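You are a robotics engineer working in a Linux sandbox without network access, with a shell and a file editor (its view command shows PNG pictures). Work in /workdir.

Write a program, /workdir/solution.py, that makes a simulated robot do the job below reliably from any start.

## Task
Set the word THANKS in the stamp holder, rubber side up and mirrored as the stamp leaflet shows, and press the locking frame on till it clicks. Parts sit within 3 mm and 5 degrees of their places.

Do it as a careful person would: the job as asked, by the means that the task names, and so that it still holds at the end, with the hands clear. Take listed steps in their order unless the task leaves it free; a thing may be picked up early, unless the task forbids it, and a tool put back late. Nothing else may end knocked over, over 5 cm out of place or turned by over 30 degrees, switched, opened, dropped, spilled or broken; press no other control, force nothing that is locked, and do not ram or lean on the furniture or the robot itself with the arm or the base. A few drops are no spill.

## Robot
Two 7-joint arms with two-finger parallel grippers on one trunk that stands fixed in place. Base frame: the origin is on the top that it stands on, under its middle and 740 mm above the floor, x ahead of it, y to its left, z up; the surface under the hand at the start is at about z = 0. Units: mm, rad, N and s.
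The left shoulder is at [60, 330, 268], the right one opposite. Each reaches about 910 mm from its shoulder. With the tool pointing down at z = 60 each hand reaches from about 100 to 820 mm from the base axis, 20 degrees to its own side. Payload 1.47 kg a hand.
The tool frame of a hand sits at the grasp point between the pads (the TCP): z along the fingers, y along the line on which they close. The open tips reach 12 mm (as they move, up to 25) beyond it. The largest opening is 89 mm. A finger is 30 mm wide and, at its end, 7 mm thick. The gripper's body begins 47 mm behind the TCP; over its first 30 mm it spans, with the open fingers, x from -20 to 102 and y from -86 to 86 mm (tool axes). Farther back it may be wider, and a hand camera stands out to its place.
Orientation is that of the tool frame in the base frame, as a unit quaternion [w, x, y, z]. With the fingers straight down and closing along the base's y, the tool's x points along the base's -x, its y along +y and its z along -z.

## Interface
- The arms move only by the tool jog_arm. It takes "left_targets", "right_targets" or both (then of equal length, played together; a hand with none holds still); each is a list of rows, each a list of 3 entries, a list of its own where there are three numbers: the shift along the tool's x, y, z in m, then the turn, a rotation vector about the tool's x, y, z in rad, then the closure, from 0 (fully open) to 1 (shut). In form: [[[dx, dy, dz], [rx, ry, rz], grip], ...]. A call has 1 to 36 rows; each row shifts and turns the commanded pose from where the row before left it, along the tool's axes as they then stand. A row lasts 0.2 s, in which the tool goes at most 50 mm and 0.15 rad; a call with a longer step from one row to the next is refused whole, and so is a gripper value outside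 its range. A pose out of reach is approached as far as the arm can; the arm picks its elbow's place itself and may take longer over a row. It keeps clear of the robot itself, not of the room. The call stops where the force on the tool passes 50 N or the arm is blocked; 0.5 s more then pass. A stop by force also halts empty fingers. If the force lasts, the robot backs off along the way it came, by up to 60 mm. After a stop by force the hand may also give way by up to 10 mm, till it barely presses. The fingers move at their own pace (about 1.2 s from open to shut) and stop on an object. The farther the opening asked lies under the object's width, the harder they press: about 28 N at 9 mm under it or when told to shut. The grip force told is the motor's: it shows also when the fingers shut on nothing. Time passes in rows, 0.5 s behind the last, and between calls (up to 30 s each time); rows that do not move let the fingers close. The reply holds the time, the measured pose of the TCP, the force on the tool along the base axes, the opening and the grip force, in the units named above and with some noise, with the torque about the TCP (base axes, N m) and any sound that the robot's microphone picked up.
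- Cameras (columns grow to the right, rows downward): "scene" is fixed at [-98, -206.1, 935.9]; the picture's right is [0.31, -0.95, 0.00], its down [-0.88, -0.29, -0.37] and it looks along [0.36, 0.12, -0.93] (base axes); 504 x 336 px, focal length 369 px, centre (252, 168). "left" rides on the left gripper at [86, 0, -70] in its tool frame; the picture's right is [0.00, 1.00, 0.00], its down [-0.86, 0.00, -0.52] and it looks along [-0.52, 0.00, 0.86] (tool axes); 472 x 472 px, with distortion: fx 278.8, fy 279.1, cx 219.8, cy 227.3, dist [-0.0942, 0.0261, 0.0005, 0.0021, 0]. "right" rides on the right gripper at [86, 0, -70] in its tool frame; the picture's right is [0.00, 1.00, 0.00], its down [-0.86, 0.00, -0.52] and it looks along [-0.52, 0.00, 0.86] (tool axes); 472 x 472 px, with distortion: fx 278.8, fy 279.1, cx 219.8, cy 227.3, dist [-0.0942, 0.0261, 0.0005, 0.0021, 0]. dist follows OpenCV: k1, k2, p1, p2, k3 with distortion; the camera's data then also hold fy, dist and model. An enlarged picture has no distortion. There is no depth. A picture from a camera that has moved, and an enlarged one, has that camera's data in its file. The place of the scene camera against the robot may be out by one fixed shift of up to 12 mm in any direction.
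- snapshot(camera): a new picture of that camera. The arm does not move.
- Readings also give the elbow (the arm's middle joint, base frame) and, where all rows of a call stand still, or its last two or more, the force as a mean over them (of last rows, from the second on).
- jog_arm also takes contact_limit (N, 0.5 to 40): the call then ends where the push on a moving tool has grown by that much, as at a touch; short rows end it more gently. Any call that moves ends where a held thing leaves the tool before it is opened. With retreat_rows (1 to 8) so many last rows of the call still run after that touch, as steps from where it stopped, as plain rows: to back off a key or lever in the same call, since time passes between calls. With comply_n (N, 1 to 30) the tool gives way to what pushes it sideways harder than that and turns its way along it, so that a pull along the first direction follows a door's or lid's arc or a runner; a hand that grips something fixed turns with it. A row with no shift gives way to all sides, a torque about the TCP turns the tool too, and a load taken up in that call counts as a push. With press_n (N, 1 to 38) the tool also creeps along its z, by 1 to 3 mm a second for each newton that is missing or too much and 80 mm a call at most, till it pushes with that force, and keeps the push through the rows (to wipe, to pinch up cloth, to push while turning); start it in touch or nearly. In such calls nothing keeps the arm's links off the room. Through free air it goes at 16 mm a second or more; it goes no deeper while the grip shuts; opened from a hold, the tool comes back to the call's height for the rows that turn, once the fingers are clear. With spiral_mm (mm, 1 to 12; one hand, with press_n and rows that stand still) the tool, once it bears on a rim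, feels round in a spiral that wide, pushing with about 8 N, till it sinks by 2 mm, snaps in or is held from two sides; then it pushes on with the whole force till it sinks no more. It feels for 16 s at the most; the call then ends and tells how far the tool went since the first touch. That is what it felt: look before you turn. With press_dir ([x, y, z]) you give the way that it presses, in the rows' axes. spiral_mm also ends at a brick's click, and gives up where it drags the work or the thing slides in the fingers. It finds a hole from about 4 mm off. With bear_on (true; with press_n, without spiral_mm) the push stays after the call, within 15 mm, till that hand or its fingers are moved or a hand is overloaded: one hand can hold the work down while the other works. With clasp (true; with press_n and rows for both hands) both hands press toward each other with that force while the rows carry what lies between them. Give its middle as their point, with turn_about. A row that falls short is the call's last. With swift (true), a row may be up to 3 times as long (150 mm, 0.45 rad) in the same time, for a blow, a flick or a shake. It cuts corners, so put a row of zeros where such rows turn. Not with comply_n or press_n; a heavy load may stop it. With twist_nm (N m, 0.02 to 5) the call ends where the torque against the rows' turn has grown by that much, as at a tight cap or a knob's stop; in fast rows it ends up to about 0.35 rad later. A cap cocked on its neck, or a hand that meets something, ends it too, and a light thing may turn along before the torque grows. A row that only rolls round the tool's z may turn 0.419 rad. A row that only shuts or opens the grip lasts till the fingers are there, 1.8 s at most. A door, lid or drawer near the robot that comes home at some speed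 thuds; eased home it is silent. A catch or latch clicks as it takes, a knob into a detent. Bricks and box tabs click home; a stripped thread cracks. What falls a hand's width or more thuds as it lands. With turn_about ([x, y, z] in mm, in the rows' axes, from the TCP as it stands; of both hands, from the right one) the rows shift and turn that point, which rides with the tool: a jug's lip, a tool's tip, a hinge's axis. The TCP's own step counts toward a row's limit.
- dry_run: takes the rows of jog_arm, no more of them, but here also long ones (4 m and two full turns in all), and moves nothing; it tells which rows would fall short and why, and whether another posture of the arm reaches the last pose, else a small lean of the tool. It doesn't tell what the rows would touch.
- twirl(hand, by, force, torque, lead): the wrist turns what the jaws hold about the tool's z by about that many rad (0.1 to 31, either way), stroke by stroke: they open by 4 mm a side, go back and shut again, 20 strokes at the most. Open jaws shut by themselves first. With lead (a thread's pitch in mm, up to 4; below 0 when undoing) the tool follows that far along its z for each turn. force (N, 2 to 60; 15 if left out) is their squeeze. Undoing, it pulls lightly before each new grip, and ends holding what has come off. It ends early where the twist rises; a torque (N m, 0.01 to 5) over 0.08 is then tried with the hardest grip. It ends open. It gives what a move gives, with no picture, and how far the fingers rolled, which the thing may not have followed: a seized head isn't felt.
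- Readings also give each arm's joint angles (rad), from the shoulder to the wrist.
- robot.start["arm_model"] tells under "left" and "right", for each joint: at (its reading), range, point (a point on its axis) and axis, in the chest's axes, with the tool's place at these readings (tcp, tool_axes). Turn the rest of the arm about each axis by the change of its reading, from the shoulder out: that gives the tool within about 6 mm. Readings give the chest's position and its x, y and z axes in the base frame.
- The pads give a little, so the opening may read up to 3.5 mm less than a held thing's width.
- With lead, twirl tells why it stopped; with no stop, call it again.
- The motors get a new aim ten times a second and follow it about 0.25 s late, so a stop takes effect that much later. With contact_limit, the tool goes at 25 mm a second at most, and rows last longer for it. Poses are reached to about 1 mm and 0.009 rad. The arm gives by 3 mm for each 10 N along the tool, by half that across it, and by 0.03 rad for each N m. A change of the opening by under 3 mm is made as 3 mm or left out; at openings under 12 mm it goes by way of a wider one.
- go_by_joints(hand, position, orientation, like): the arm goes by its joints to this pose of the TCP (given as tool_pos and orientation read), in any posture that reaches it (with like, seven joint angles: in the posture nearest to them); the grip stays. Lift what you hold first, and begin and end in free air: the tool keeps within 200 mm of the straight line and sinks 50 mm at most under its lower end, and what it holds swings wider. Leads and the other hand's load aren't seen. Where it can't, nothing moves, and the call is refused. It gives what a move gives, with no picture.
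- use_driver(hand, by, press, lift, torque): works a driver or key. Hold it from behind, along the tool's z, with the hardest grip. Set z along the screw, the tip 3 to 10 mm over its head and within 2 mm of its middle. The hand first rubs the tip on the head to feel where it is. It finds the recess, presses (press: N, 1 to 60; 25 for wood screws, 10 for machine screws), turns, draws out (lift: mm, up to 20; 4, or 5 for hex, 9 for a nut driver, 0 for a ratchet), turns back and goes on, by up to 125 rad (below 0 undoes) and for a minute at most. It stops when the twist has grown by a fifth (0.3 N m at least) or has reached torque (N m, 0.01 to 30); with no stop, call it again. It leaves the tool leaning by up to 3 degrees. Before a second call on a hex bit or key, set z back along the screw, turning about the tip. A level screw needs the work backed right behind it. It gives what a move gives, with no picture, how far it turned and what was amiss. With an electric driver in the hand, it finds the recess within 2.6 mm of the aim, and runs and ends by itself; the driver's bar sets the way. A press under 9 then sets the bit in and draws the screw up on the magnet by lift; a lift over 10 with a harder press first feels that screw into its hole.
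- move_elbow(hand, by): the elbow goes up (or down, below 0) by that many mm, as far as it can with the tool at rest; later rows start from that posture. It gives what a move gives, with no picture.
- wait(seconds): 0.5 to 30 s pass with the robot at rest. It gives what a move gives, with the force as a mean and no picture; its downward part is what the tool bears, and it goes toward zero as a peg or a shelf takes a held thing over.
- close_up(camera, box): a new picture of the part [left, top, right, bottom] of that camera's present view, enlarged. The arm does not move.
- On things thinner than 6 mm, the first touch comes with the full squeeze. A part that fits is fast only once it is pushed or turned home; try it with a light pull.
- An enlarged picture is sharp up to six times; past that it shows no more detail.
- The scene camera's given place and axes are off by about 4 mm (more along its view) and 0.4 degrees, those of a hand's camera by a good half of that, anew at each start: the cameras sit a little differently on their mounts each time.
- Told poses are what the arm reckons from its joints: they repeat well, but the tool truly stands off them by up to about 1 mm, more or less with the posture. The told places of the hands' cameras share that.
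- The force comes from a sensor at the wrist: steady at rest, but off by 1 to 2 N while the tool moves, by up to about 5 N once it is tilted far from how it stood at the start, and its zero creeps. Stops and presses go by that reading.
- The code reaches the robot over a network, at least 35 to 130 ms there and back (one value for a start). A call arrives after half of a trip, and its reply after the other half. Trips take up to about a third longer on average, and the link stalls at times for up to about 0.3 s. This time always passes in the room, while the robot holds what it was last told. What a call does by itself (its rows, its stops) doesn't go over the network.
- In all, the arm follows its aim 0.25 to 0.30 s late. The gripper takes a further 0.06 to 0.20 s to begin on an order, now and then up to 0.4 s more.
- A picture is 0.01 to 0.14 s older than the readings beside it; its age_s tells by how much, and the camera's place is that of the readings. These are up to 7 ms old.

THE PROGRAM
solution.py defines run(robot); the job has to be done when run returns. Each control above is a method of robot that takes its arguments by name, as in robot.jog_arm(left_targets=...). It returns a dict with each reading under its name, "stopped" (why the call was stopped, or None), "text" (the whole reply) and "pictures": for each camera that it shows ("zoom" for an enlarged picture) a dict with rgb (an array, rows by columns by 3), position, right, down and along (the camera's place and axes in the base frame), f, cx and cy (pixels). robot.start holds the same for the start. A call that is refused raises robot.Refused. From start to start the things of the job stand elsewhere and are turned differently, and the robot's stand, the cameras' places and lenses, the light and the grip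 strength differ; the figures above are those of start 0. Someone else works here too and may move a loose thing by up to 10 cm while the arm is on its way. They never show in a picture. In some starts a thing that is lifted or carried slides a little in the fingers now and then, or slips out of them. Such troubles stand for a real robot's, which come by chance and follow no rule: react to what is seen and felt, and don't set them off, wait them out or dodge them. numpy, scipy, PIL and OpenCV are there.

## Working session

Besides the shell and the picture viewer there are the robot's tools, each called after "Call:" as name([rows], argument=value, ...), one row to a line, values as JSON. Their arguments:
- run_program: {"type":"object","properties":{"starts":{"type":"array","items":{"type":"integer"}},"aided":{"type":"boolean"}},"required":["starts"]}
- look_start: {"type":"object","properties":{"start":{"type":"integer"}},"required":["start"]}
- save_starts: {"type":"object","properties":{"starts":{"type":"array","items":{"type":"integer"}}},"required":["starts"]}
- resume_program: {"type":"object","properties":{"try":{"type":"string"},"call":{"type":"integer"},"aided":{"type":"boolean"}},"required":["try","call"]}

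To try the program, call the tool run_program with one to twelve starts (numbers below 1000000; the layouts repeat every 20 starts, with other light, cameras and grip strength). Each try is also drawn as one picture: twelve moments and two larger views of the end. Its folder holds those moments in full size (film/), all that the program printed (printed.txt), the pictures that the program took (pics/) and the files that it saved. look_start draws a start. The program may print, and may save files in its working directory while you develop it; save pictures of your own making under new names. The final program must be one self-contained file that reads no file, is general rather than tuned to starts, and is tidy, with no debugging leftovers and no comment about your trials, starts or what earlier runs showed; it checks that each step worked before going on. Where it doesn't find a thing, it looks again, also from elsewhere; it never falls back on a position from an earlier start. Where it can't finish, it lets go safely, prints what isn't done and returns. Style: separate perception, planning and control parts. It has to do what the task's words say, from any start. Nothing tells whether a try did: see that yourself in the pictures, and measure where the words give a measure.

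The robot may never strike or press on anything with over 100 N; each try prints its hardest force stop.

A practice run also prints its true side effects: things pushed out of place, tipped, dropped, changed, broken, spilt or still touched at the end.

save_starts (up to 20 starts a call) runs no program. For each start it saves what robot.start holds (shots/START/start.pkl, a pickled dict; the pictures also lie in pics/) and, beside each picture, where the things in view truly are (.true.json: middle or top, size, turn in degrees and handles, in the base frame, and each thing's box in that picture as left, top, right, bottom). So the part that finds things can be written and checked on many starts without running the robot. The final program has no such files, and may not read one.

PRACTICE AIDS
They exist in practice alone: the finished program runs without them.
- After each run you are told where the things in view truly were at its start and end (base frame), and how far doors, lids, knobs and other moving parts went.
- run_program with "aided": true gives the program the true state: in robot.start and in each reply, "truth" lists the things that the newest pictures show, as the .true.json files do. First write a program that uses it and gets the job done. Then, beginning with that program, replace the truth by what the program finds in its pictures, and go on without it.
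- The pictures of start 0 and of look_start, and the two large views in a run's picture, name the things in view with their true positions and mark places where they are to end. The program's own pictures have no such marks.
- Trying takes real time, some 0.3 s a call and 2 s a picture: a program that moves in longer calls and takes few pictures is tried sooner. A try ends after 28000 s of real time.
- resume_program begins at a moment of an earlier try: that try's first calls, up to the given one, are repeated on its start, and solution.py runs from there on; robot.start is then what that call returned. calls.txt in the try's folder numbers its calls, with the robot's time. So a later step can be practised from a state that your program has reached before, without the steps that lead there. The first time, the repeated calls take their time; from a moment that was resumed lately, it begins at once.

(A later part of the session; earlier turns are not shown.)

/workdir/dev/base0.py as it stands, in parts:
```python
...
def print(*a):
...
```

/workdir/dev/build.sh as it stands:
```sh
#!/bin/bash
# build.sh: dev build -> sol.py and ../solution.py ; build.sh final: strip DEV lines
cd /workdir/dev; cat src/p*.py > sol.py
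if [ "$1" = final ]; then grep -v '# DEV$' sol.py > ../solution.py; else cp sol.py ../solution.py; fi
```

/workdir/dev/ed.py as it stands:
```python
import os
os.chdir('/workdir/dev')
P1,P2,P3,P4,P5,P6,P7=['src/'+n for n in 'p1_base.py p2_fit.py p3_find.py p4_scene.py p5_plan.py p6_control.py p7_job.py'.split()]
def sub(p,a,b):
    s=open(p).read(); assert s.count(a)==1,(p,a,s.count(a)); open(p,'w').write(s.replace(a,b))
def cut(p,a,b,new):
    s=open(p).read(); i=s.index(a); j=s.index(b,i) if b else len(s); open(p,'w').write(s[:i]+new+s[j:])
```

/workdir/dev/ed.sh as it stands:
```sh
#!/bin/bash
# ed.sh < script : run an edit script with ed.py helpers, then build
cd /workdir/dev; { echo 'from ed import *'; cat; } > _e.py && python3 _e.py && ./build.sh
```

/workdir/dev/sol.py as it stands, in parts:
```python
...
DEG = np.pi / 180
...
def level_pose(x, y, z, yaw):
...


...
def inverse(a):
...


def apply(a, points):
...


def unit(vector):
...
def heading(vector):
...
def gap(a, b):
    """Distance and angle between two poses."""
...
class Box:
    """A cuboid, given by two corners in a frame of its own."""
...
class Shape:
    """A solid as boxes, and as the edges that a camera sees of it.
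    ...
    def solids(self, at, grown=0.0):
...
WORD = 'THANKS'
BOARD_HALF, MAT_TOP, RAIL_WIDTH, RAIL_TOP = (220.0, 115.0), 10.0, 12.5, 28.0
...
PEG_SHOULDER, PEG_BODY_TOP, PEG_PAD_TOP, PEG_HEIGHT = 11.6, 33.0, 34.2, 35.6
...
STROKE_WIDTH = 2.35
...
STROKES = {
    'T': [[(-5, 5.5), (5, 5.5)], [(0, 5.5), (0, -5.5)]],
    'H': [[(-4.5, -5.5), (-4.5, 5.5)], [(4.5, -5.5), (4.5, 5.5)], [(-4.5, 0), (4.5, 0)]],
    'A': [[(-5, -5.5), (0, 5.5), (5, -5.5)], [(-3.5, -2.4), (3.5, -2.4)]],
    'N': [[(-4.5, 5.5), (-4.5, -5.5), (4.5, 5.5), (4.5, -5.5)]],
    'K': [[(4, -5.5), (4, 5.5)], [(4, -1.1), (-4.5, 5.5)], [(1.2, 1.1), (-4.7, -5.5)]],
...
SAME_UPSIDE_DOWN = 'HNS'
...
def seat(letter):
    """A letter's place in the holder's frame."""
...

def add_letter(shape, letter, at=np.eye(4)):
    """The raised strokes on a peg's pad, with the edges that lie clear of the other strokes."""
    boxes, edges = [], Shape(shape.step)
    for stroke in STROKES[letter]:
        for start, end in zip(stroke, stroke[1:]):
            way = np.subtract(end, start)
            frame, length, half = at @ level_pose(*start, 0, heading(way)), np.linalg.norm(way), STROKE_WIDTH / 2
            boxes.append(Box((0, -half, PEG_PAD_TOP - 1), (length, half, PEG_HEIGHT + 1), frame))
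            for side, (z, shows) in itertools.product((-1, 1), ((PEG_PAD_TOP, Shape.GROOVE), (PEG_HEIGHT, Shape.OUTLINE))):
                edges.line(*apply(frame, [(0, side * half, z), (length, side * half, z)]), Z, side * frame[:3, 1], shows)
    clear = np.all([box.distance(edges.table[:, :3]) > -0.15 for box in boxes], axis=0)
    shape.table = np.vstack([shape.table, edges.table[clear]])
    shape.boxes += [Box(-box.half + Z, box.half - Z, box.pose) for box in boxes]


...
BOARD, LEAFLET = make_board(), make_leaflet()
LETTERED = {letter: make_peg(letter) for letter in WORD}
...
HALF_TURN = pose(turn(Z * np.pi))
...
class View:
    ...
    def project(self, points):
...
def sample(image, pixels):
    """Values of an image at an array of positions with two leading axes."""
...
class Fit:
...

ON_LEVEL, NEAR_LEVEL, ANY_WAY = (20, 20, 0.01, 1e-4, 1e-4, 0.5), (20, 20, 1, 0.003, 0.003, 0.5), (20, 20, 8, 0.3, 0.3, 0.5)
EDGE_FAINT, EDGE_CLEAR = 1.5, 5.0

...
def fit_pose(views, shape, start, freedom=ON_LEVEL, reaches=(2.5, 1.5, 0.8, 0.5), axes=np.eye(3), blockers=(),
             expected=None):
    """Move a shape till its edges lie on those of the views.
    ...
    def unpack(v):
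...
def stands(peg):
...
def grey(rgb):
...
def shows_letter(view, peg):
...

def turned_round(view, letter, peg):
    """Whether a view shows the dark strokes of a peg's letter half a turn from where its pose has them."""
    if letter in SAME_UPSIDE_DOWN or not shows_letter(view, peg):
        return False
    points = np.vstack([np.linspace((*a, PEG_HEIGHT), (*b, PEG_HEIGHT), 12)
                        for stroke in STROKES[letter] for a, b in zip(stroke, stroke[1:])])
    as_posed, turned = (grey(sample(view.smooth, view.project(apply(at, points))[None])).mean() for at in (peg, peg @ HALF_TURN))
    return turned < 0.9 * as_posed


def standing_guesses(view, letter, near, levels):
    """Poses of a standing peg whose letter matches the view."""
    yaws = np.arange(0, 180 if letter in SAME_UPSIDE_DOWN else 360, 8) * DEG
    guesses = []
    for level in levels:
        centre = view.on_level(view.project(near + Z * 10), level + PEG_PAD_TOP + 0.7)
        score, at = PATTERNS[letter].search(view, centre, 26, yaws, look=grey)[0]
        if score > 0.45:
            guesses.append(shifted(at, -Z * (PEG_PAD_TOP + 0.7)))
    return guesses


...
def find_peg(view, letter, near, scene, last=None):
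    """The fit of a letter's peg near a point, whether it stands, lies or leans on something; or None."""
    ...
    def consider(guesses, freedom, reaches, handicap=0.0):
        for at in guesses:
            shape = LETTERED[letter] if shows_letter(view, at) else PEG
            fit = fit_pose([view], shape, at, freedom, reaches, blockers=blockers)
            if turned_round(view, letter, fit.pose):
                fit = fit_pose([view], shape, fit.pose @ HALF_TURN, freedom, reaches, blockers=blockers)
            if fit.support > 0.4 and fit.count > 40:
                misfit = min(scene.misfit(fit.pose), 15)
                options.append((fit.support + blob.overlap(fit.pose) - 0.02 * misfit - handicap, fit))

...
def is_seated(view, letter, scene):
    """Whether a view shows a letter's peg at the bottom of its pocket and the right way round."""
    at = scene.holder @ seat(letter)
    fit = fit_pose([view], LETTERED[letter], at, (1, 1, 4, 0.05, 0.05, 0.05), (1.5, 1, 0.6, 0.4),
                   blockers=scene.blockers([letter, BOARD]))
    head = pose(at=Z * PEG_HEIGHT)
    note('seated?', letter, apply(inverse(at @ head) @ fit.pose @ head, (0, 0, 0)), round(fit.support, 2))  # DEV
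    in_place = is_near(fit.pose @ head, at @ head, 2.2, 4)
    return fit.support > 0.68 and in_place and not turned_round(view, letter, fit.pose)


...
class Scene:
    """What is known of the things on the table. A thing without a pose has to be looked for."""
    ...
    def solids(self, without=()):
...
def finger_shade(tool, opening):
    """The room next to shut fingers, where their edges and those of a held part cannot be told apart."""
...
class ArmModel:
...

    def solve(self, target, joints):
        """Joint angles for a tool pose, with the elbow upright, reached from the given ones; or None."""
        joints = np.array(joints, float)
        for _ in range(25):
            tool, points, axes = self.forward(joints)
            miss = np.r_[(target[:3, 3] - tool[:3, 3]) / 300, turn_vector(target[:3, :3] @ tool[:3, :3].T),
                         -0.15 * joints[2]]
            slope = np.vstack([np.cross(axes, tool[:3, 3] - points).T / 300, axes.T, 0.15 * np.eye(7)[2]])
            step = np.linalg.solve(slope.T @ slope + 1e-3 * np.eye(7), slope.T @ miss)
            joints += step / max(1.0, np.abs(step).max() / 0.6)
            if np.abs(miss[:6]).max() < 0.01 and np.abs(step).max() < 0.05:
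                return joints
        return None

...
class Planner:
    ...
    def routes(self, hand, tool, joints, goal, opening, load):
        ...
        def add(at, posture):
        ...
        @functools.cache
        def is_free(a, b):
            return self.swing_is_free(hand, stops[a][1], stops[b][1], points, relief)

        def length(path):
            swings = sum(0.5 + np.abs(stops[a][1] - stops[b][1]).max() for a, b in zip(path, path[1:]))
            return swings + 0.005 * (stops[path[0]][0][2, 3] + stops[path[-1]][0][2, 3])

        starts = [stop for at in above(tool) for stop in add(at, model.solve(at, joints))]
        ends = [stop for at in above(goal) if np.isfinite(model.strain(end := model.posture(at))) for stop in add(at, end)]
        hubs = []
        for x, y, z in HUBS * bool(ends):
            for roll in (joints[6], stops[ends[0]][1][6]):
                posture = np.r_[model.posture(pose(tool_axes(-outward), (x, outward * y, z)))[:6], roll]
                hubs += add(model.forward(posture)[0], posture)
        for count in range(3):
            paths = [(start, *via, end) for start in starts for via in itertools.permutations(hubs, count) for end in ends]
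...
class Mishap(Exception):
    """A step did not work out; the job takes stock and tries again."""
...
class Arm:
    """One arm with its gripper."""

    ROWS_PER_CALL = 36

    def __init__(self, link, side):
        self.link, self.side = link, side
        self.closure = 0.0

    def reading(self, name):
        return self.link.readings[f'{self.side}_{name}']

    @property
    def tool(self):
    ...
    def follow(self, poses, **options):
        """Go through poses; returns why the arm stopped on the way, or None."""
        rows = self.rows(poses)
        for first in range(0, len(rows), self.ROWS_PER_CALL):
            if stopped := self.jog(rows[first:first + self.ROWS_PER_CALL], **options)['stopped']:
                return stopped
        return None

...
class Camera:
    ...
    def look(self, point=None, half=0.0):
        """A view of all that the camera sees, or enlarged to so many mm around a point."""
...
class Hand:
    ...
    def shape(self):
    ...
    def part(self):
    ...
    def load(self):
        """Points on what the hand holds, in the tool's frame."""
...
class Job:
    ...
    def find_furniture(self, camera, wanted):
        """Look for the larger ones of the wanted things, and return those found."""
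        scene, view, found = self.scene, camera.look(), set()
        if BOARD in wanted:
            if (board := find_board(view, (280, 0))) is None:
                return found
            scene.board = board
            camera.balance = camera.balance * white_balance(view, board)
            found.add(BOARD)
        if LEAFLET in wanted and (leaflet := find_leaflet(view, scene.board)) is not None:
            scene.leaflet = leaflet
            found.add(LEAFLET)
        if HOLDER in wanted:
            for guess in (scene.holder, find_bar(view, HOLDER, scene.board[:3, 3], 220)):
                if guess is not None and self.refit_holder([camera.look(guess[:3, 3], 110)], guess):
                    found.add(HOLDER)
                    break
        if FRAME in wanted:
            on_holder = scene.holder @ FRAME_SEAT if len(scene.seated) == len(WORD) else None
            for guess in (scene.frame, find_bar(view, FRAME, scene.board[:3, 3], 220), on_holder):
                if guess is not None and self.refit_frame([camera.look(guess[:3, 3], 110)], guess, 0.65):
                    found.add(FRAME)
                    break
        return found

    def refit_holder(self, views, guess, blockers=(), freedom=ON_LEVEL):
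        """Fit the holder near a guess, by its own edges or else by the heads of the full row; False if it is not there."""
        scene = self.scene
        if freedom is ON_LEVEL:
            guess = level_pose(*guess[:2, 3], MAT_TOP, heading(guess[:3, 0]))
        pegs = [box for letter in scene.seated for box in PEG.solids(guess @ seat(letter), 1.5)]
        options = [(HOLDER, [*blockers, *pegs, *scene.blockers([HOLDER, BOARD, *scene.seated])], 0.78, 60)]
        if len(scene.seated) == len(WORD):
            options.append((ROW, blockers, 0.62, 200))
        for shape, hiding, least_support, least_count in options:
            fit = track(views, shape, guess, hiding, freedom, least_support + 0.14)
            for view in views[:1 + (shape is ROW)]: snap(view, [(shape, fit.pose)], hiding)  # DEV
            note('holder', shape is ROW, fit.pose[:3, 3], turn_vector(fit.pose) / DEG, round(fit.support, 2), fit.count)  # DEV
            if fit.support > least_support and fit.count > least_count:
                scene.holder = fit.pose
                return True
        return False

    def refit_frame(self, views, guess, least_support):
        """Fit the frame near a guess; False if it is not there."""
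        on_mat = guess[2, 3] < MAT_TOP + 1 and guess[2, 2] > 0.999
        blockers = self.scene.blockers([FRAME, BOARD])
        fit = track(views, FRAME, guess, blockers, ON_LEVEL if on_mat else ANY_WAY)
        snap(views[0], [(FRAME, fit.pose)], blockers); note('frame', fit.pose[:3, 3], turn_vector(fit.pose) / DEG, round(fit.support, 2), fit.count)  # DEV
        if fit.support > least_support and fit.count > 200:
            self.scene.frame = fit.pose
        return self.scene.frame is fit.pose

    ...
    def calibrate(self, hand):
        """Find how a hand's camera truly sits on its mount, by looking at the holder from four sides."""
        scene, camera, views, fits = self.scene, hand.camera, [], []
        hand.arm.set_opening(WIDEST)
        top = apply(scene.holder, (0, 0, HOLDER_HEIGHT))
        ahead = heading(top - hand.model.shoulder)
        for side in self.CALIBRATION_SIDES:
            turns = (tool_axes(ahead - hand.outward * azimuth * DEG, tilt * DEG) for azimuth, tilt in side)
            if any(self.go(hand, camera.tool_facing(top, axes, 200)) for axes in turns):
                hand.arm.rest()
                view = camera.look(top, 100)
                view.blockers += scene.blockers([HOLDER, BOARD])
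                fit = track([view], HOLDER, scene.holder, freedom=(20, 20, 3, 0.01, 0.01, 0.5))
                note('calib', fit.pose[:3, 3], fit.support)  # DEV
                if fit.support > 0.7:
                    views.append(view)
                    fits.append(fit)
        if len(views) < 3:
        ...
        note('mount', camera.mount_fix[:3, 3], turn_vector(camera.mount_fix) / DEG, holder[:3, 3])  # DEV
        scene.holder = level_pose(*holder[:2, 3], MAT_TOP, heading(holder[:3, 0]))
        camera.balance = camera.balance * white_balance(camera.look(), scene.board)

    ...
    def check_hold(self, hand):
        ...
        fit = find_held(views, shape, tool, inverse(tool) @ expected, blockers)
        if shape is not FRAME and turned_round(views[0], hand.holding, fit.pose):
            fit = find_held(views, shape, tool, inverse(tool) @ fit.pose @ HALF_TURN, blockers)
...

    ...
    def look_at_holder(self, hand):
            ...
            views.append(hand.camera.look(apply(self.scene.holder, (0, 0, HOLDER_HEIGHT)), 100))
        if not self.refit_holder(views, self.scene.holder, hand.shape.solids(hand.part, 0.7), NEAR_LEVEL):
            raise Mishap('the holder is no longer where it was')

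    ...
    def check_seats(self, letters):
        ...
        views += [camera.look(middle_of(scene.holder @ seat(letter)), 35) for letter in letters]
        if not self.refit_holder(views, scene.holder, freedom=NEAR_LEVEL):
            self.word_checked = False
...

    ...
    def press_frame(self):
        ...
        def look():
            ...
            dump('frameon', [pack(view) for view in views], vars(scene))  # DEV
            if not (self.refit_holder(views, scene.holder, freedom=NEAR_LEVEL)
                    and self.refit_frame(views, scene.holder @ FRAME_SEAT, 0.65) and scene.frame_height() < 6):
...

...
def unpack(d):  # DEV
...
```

View /workdir/dev/a.png

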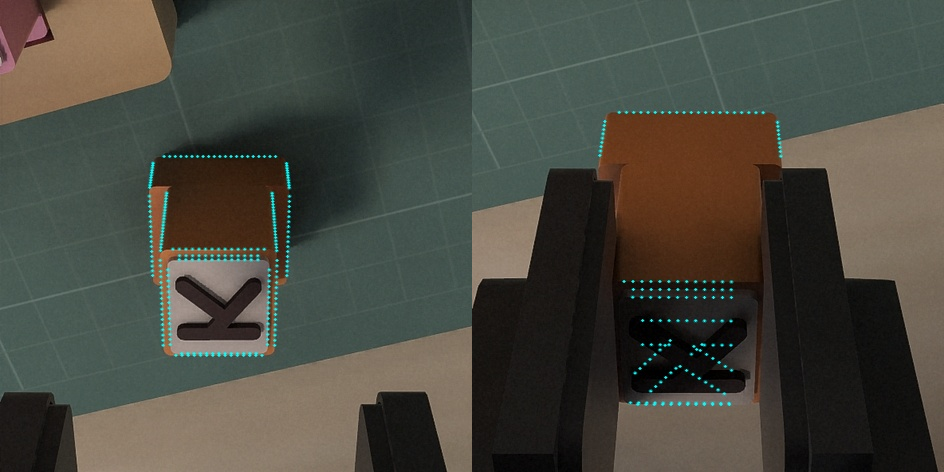

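```bash
cd /workdir/dev && ./ed.sh <<'E'
cut(P3,"def turned_round(","def standing_guesses",'''def turned_round(view, letter, peg, blockers):
    """Whether a view shows a peg's letter half a turn from where its pose has it."""
    if letter in SAME_UPSIDE_DOWN or not shows_letter(view, peg):
        return False
    as_posed, turned = (fit_pose([view], LETTERED[letter], at, NEARLY_FIXED, (0.8, 0.5), blockers=blockers).support
                        for at in (peg, peg @ HALF_TURN))
    return turned > as_posed + 0.04


''')
sub(P3,"if turned_round(view, letter, fit.pose):","if fit.support > 0.4 and turned_round(view, letter, fit.pose, blockers):")
sub(P3,'''    at = scene.holder @ seat(letter)
    fit = fit_pose([view], LETTERED[letter], at, (1, 1, 4, 0.05, 0.05, 0.05), (1.5, 1, 0.6, 0.4),
                   blockers=scene.blockers([letter, BOARD]))''','''    at, blockers = scene.holder @ seat(letter), scene.blockers([letter, BOARD])
    fit = fit_pose([view], LETTERED[letter], at, (1, 1, 4, 0.05, 0.05, 0.05), (1.5, 1, 0.6, 0.4), blockers=blockers)''')
sub(P3,"not turned_round(view, letter, fit.pose)\n","not turned_round(view, letter, fit.pose, blockers)\n")
sub(P7,"turned_round(views[0], hand.holding, fit.pose)","turned_round(views[0], hand.holding, fit.pose, blockers)")
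cut(P2,"ON_LEVEL, NEAR_LEVEL, ANY_WAY =","EDGE_FAINT,",'''# How far a fit may shift along and turn about each axis.
NEARLY_FIXED = (0.5, 0.5, 0.5, 0.01, 0.01, 0.02)
ON_LEVEL = (20, 20, 0.01, 1e-4, 1e-4, 0.5)
NEAR_LEVEL = (20, 20, 1, 0.003, 0.003, 0.5)
ROUGHLY_LEVEL = (20, 20, 4, 0.008, 0.008, 0.5)
ANY_WAY = (20, 20, 8, 0.3, 0.3, 0.5)
''')
sub(P7,"freedom=(20, 20, 3, 0.01, 0.01, 0.5))","freedom=ROUGHLY_LEVEL)")
sub(P7,"def refit_holder(self, views, guess, blockers=(), freedom=ON_LEVEL):","def refit_holder(self, views, guess, blockers=(), freedom=NEAR_LEVEL):")
sub(P7,'''        if freedom is ON_LEVEL:
            guess = level_pose(*guess[:2, 3], MAT_TOP, heading(guess[:3, 0]))
''','''        guess = on_mat(guess)
''')
sub(P7,"self.refit_holder([camera.look(guess[:3, 3], 110)], guess):","self.refit_holder([camera.look(guess[:3, 3], 110)], guess, freedom=ROUGHLY_LEVEL):")
sub(P7,"scene.holder = level_pose(*holder[:2, 3], MAT_TOP, heading(holder[:3, 0]))","scene.holder = on_mat(holder)")
sub(P7,"hand.shape.solids(hand.part, 0.7), NEAR_LEVEL):","hand.shape.solids(hand.part, 0.7)):")
sub(P7,"if not self.refit_holder(views, scene.holder, freedom=NEAR_LEVEL):","if not self.refit_holder(views, scene.holder):")
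sub(P7,"(self.refit_holder(views, scene.holder, freedom=NEAR_LEVEL)","(self.refit_holder(views, scene.holder)")
sub(P7,'''        on_mat = guess[2, 3] < MAT_TOP + 1 and guess[2, 2] > 0.999''','''        flat = guess[2, 3] < MAT_TOP + 1 and guess[2, 2] > 0.999''')
sub(P7,"ON_LEVEL if on_mat else ANY_WAY","ON_LEVEL if flat else ANY_WAY")
sub(P1,"def add_letter(",'''def on_mat(part):
    return level_pose(*part[:2, 3], MAT_TOP, heading(part[:3, 0]))


def add_letter(''')
sub(P6,'''        rows = self.rows(poses)
        for first''','''        if poses and gap(self.tool, poses[-1])[1] > self.WIDEST_TURN:
            raise Mishap(f'the {self.side} wrist would have to turn too far')
        rows = self.rows(poses)
        for first''')
sub(P6,"    ROWS_PER_CALL = 36\n","    ROWS_PER_CALL = 36\n    WIDEST_TURN = 40 * DEG  # larger turns are made by the joints, so that the wrist is not wound up\n")
sub(P5,'''    def solve(self, target, joints):
        """Joint angles for a tool pose, with the elbow upright, reached from the given ones; or None."""
        joints = np.array(joints, float)''','''    def solve(self, target, joints, elbow_lean=0.0):
        """Joint angles for a tool pose, reached from the given ones; or None."""
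        joints = np.array(joints, float)''')
sub(P5,"-0.15 * joints[2]]","0.15 * (elbow_lean - joints[2])]")
sub(P5,"add(at, model.solve(at, joints))]","add(at, model.solve(at, joints, joints[2]))]")
E
cat > t15.py <<'E'
from t_plan import *
res=collections.defaultdict(list)
for f in sorted(glob.glob('/workdir/runs/02[56]_start*/held*.pkl')):
    views,L,tool,exp,v,at=pickle.load(open(f,'rb'))
    if L not in 'TAK': continue
    view=unpack(views[0]); sc=Scene(); vars(sc).update(v)
    if not shows_letter(view,at): continue
    op=2*abs(inverse(tool)@view.blockers[0].pose)[1,3]-7
    bl=sc.blockers([BOARD])+finger_shade(tool,op)
    a,b=(fit_pose([view],LETTERED[L],p,NEARLY_FIXED,(0.8,0.5),blockers=bl).support for p in (at,at@HALF_TURN))
    res[L,f.split('/')[-2][4:]].append('%d/%d'%(a*100,b*100))
for k,v in res.items(): print(*k,' '.join(v))
E
timeout 300 python3 t15.py | cut -c1-200
```

```text
T start0 87/81 90/84 90/80
A start0 96/71 94/69 91/67
K start0 96/73 95/66 96/70
T start11 98/87 98/92 98/92
T start14 99/91 95/84 96/86 94/87 94/87
A start14 78/59 95/71 88/65
K start14 98/73 96/68 95/68
T start3 94/86 98/90 94/90 93/85 98/89
A start3 93/71 93/71 92/69
K start3 94/71 95/69 90/66
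T start7 99/88 98/90 97/90 100/92
A start7 81/63 93/76 95/72 96/73 89/65 89/67
K start7 92/78 95/81 90/70 89/67 96/71 97/71
T start9 100/88 99/92 97/93 99/93
A start9 93/71 94/74 94/74 95/75
K start9 92/69 90/67 92/69
T start22 84/83 98/94 95/88
A start22 88/69 90/75 92/69 95/73 93/70
K start22 90/59 96/68 90/69 89/62 91/64
T start28 79/71 86/81 87/81
A start28 90/70 95/72 88/67
K start28 89/72 91/79 95/71 89/58 90/65
T start31 98/92 100/92 100/92
A start31 90/73 89/73 94/71 89/65 97/73 93/69 93/69
K start31 97/73 97/73 90/67
T start33 95/85 99/90 97/88 98/92
A start33 88/59 89/68 83/64 92/68 88/65
K start33 66/82 65/84 92/68 69/86 64/81 88/65 71/88 67/84 89/66 71/86 67/84 89/63 69/89 66/85 91/67
T start35 94/93 96/85 97/88
A start35 84/71 94/71 92/69
K start35 92/67 93/67 91/65
T start37 78/70 89/82 82/77
A start37 87/73 94/70 87/65
K start37 93/69 88/66 90/64
```

```bash
cd /workdir/dev && cat > t16.py <<'E'
from t_plan import *
import sol; sol.note=lambda *a:None
res=collections.defaultdict(list)
for f in sorted(glob.glob('/workdir/runs/02[56]_start*/peg*.pkl')):
    view,L,near,v=pickle.load(open(f,'rb'))
    if L not in 'T': continue
    view=unpack(view); sc=Scene(); vars(sc).update(v)
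    fit=find_peg(view,L,near,sc)
    if fit is None: res[L,f.split('/')[-2][4:]].append('-'); continue
    at=fit.pose
    if not shows_letter(view,at): res[L,f.split('/')[-2][4:]].append('x'); continue
    bl=sc.blockers([L])
    a,b=(fit_pose([view],LETTERED[L],p,NEARLY_FIXED,(0.8,0.5),blockers=bl).support for p in (at,at@HALF_TURN))
    res[L,f.split('/')[-2][4:]].append('%d/%d%s'%(a*100,b*100,'' if stands(at) else 'L'))
for k,v in res.items(): print(*k,' '.join(v))
E
timeout 400 python3 t16.py | cut -c1-200; ls ../runs/02[56]*/frameon* | wc -l
```

```text
T start0 98/92 97/90
T start11 71/65 87/80
T start14 x x 94/89L 93/87
T start3 x x 94/88L 86/80
T start7 81/75 - 82/77 92/86
T start9 83/77 96/89
T start22 79/73 87/81
T start28 88/83 90/84
T start31 84/79 89/83
T start33 90/87 87/81
T start35 81/78 89/84
T start37 89/84 - 89/84 93/89
20
```

```bash
cd /workdir/dev && ./ed.sh <<'E'
cut(P3,"def turned_round(","def standing_guesses",'''def stroke_contrast(view, letter, peg):
    """How much darker a peg's strokes are in a view than the pad right beside them."""
    lines = []
    for stroke in STROKES[letter]:
        for start, end in zip(stroke, stroke[1:]):
            middle = np.linspace((*start, PEG_HEIGHT), (*end, PEG_HEIGHT), 12)
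            across = STROKE_WIDTH * np.cross(Z, unit(middle[-1] - middle[0]))
            lines.append([middle + side * across - abs(side) * Z * (PEG_HEIGHT - PEG_PAD_TOP) for side in (0, -1, 1)])
    on, left, right = np.log(6 + grey(sample(view.smooth, view.project(apply(peg, np.concatenate(lines, 1))))))
    return np.maximum(np.maximum(left, right) - on, 0).mean()


def turned_round(view, letter, peg):
    """Whether a view shows a peg's letter half a turn from where its pose has it."""
    return (letter not in SAME_UPSIDE_DOWN and shows_letter(view, peg)
            and stroke_contrast(view, letter, peg @ HALF_TURN) > 1.1 * stroke_contrast(view, letter, peg))


''')
sub(P3,"if fit.support > 0.4 and turned_round(view, letter, fit.pose, blockers):","if turned_round(view, letter, fit.pose):")
sub(P3,"not turned_round(view, letter, fit.pose, blockers)\n","not turned_round(view, letter, fit.pose)\n")
sub(P7,"turned_round(views[0], hand.holding, fit.pose, blockers)","turned_round(views[0], hand.holding, fit.pose)")
sub(P2,"NEARLY_FIXED = (0.5, 0.5, 0.5, 0.01, 0.01, 0.02)\n","")
E
cat > t16.py <<'E'
from t_plan import *
import sol; sol.note=lambda *a:None
res=collections.defaultdict(list)
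def r(view,L,at): return '%.1f'%(stroke_contrast(view,L,at)/stroke_contrast(view,L,at@HALF_TURN))
for f in sorted(glob.glob('/workdir/runs/02[56]_start*/held*.pkl')):
    views,L,tool,exp,v,at=pickle.load(open(f,'rb'))
    if L not in 'TAK': continue
    view=unpack(views[0])
    if shows_letter(view,at): res['held',L].append(r(view,L,at))
for f in sorted(glob.glob('/workdir/runs/026_start*/peg*.pkl')):
    view,L,near,v=pickle.load(open(f,'rb'))
    if L not in 'TAK': continue
    view=unpack(view); sc=Scene(); vars(sc).update(v)
    fit=find_peg(view,L,near,sc)
    if fit and shows_letter(view,fit.pose): res['peg',L].append(r(view,L,fit.pose)+'L'*(not stands(fit.pose)))
for k,v in res.items(): print(*k,' '.join(v))
E
timeout 500 python3 t16.py | cut -c1-420
```

```text
held T 1.5 1.5 1.5 1.7 1.7 1.6 1.6 1.6 1.4 1.6 1.6 1.5 1.5 1.3 1.5 1.4 1.4 1.5 1.5 1.5 1.7 1.6 1.5 1.5 1.4 1.5 1.4 1.2 1.4 1.3 1.7 1.6 1.6 1.5 1.5 1.4 1.4 1.4 1.4 1.5 1.8 1.4 1.4
held A 3.3 2.4 2.4 1.6 2.2 2.0 2.6 2.2 2.2 2.3 2.3 2.0 2.0 2.1 2.1 2.3 2.1 2.2 2.2 2.3 2.2 2.2 2.2 2.1 2.3 2.2 2.2 2.2 1.9 2.6 3.0 2.4 2.1 2.1 2.8 2.5 1.5 2.1 2.0 2.5 2.3 2.2 2.8 2.1 2.1
held K 0.9 1.2 1.2 1.0 1.2 1.2 1.2 1.3 1.2 1.7 1.8 0.8 1.2 1.2 1.2 0.9 1.2 1.2 1.2 1.2 1.0 1.3 1.2 1.6 1.7 1.1 1.3 1.3 0.8 1.3 1.2 1.3 1.2 1.1 1.4 1.2 1.1 1.4 1.3 1.1 1.5 1.3 1.1 1.4 1.3 1.1 1.1 1.3 1.2 1.1 1.2 1.2
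peg T 1.8 1.6 1.6 1.5 1.6 1.6 1.6 1.5 1.6 1.4 1.5 1.6 1.6
peg A 1.8L 2.9 2.6 2.8 1.5L 2.6 3.6 2.4L 3.0 2.7 2.9 2.9 2.9 3.1
peg K 1.0L 1.4 1.4L 1.5 1.9 1.4 1.9 1.3 1.2 1.2 1.2 1.2 1.9 1.4 1.9 1.9 1.4
```

```bash
cd /workdir/dev && ./ed.sh <<'E'
cut(P3,"def stroke_contrast(","def standing_guesses",'''def turned_round(view, letter, peg):
    """Whether a view shows a peg's letter half a turn from where its pose has it."""
    if letter in SAME_UPSIDE_DOWN or not shows_letter(view, peg):
        return False
    as_posed, turned = (fit_pose([view], LETTERS[letter], at, NEARLY_FIXED, (0.6, 0.4)).support for at in (peg, peg @ HALF_TURN))
    return turned > as_posed + 0.08


''')
sub(P2,"ON_LEVEL = (20","NEARLY_FIXED = (0.3, 0.3, 0.3, 0.005, 0.005, 0.01)\nON_LEVEL = (20")
sub(P1,"    shape.boxes += [Box(-box.half + Z, box.half - Z, box.pose) for box in boxes]\n","    shape.boxes += [Box(-box.half + Z, box.half - Z, box.pose) for box in boxes]\n    return shape\n")
sub(P1,"LETTERED = {","LETTERS = {letter: add_letter(Shape(0.7), letter) for letter in WORD}\nLETTERED = {")
E
sed -i "s|^def r(view.*|def r(view,L,at): return '%d/%d'%tuple(100*fit_pose([view],LETTERS[L],p,NEARLY_FIXED,(0.6,0.4)).support for p in (at,at@HALF_TURN))|" t16.py; timeout 500 python3 t16.py | cut -c1-420
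```

```text
held T 92/56 96/61 97/62 89/52 98/68 98/67 98/60 98/60 97/65 100/68 100/69 96/58 96/56 73/46 98/73 98/66 97/57 100/74 100/76 100/75 96/56 98/74 98/72 98/63 78/57 100/68 100/71 81/63 97/60 96/62 93/54 98/69 98/71 56/36 98/64 98/64 98/65 75/55 98/62 98/68 93/56 97/62 97/67
held A 89/9 94/12 95/13 82/15 94/10 94/15 83/13 90/12 92/20 95/7 96/15 93/14 94/17 94/20 94/18 85/16 94/14 92/15 93/13 96/7 75/9 93/14 93/15 94/14 77/19 92/15 92/16 96/13 97/8 96/16 93/6 92/11 93/16 93/18 88/10 72/17 84/14 94/11 94/14 46/5 92/17 92/16 66/11 90/17 92/12
held K 91/24 95/23 96/26 96/21 96/23 95/25 95/25 95/27 95/27 93/32 98/28 73/15 96/23 96/25 96/27 95/25 95/24 96/23 91/16 97/27 72/10 94/21 95/24 93/23 78/28 89/18 94/19 95/24 91/25 96/30 96/30 14/77 22/76 89/19 26/80 22/80 90/19 25/83 23/77 91/18 24/82 20/79 90/19 29/88 23/82 90/20 89/19 95/25 95/26 95/19 95/22 96/24
peg T 92/47 98/56 97/57 73/36 96/56 98/55 100/71 98/56 93/58 95/58 98/68 98/61 88/58
peg A 85/10L 94/13 74/13 70/17 96/19L 96/11 89/20 88/23L 89/21 83/12 95/15 88/10 89/16 90/17
peg K 89/19L 95/27 92/14L 98/26 98/17 98/25 84/14 97/20 90/20 90/22 84/23 91/22 97/15 98/20 74/13 81/18 98/23
```

```bash
cd /workdir; ls; ls dev dev/src; wc -l dev/src/*.py solution.py
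```

```text
dev
pics
runs
shots
solution.py
start0
dev:
_e.py
a.png
b.png
base0.py
build.sh
col.py
col2.py
col3.py
data.py
dims.py
e1.py
e2.py
ed.py
ed.sh
env.sh
exp.sh
fix.pkl
letters.pkl
lg.sh
m0.png
m1.png
mont.py
o1.txt
o2.txt
ov.py
sol.py
src
src_bak_ctx4
t10.py
t11.py
t12.py
t13.py
t14.py
t15.py
t16.py
t2.py
t3.py
t4.py
t5.py
t6.py
t7.py
t8.py
t9.py
t_find.py
t_held.py
t_held2.py
t_held2_lib.py
t_held3.py
t_hover.py
t_peg.py
t_peg2.py
t_plan.py
t_real.py
t_route.py
t_seat.py

dev/src:
p1_base.py
p2_fit.py
p3_find.py
p4_scene.py
p5_plan.py
p6_control.py
p7_job.py
p9_dev.py
   348 dev/src/p1_base.py
   183 dev/src/p2_fit.py
   306 dev/src/p3_find.py
    61 dev/src/p4_scene.py
   494 dev/src/p5_plan.py
   168 dev/src/p6_control.py
   632 dev/src/p7_job.py
    26 dev/src/p9_dev.py
  2218 solution.py
  4436 total
```

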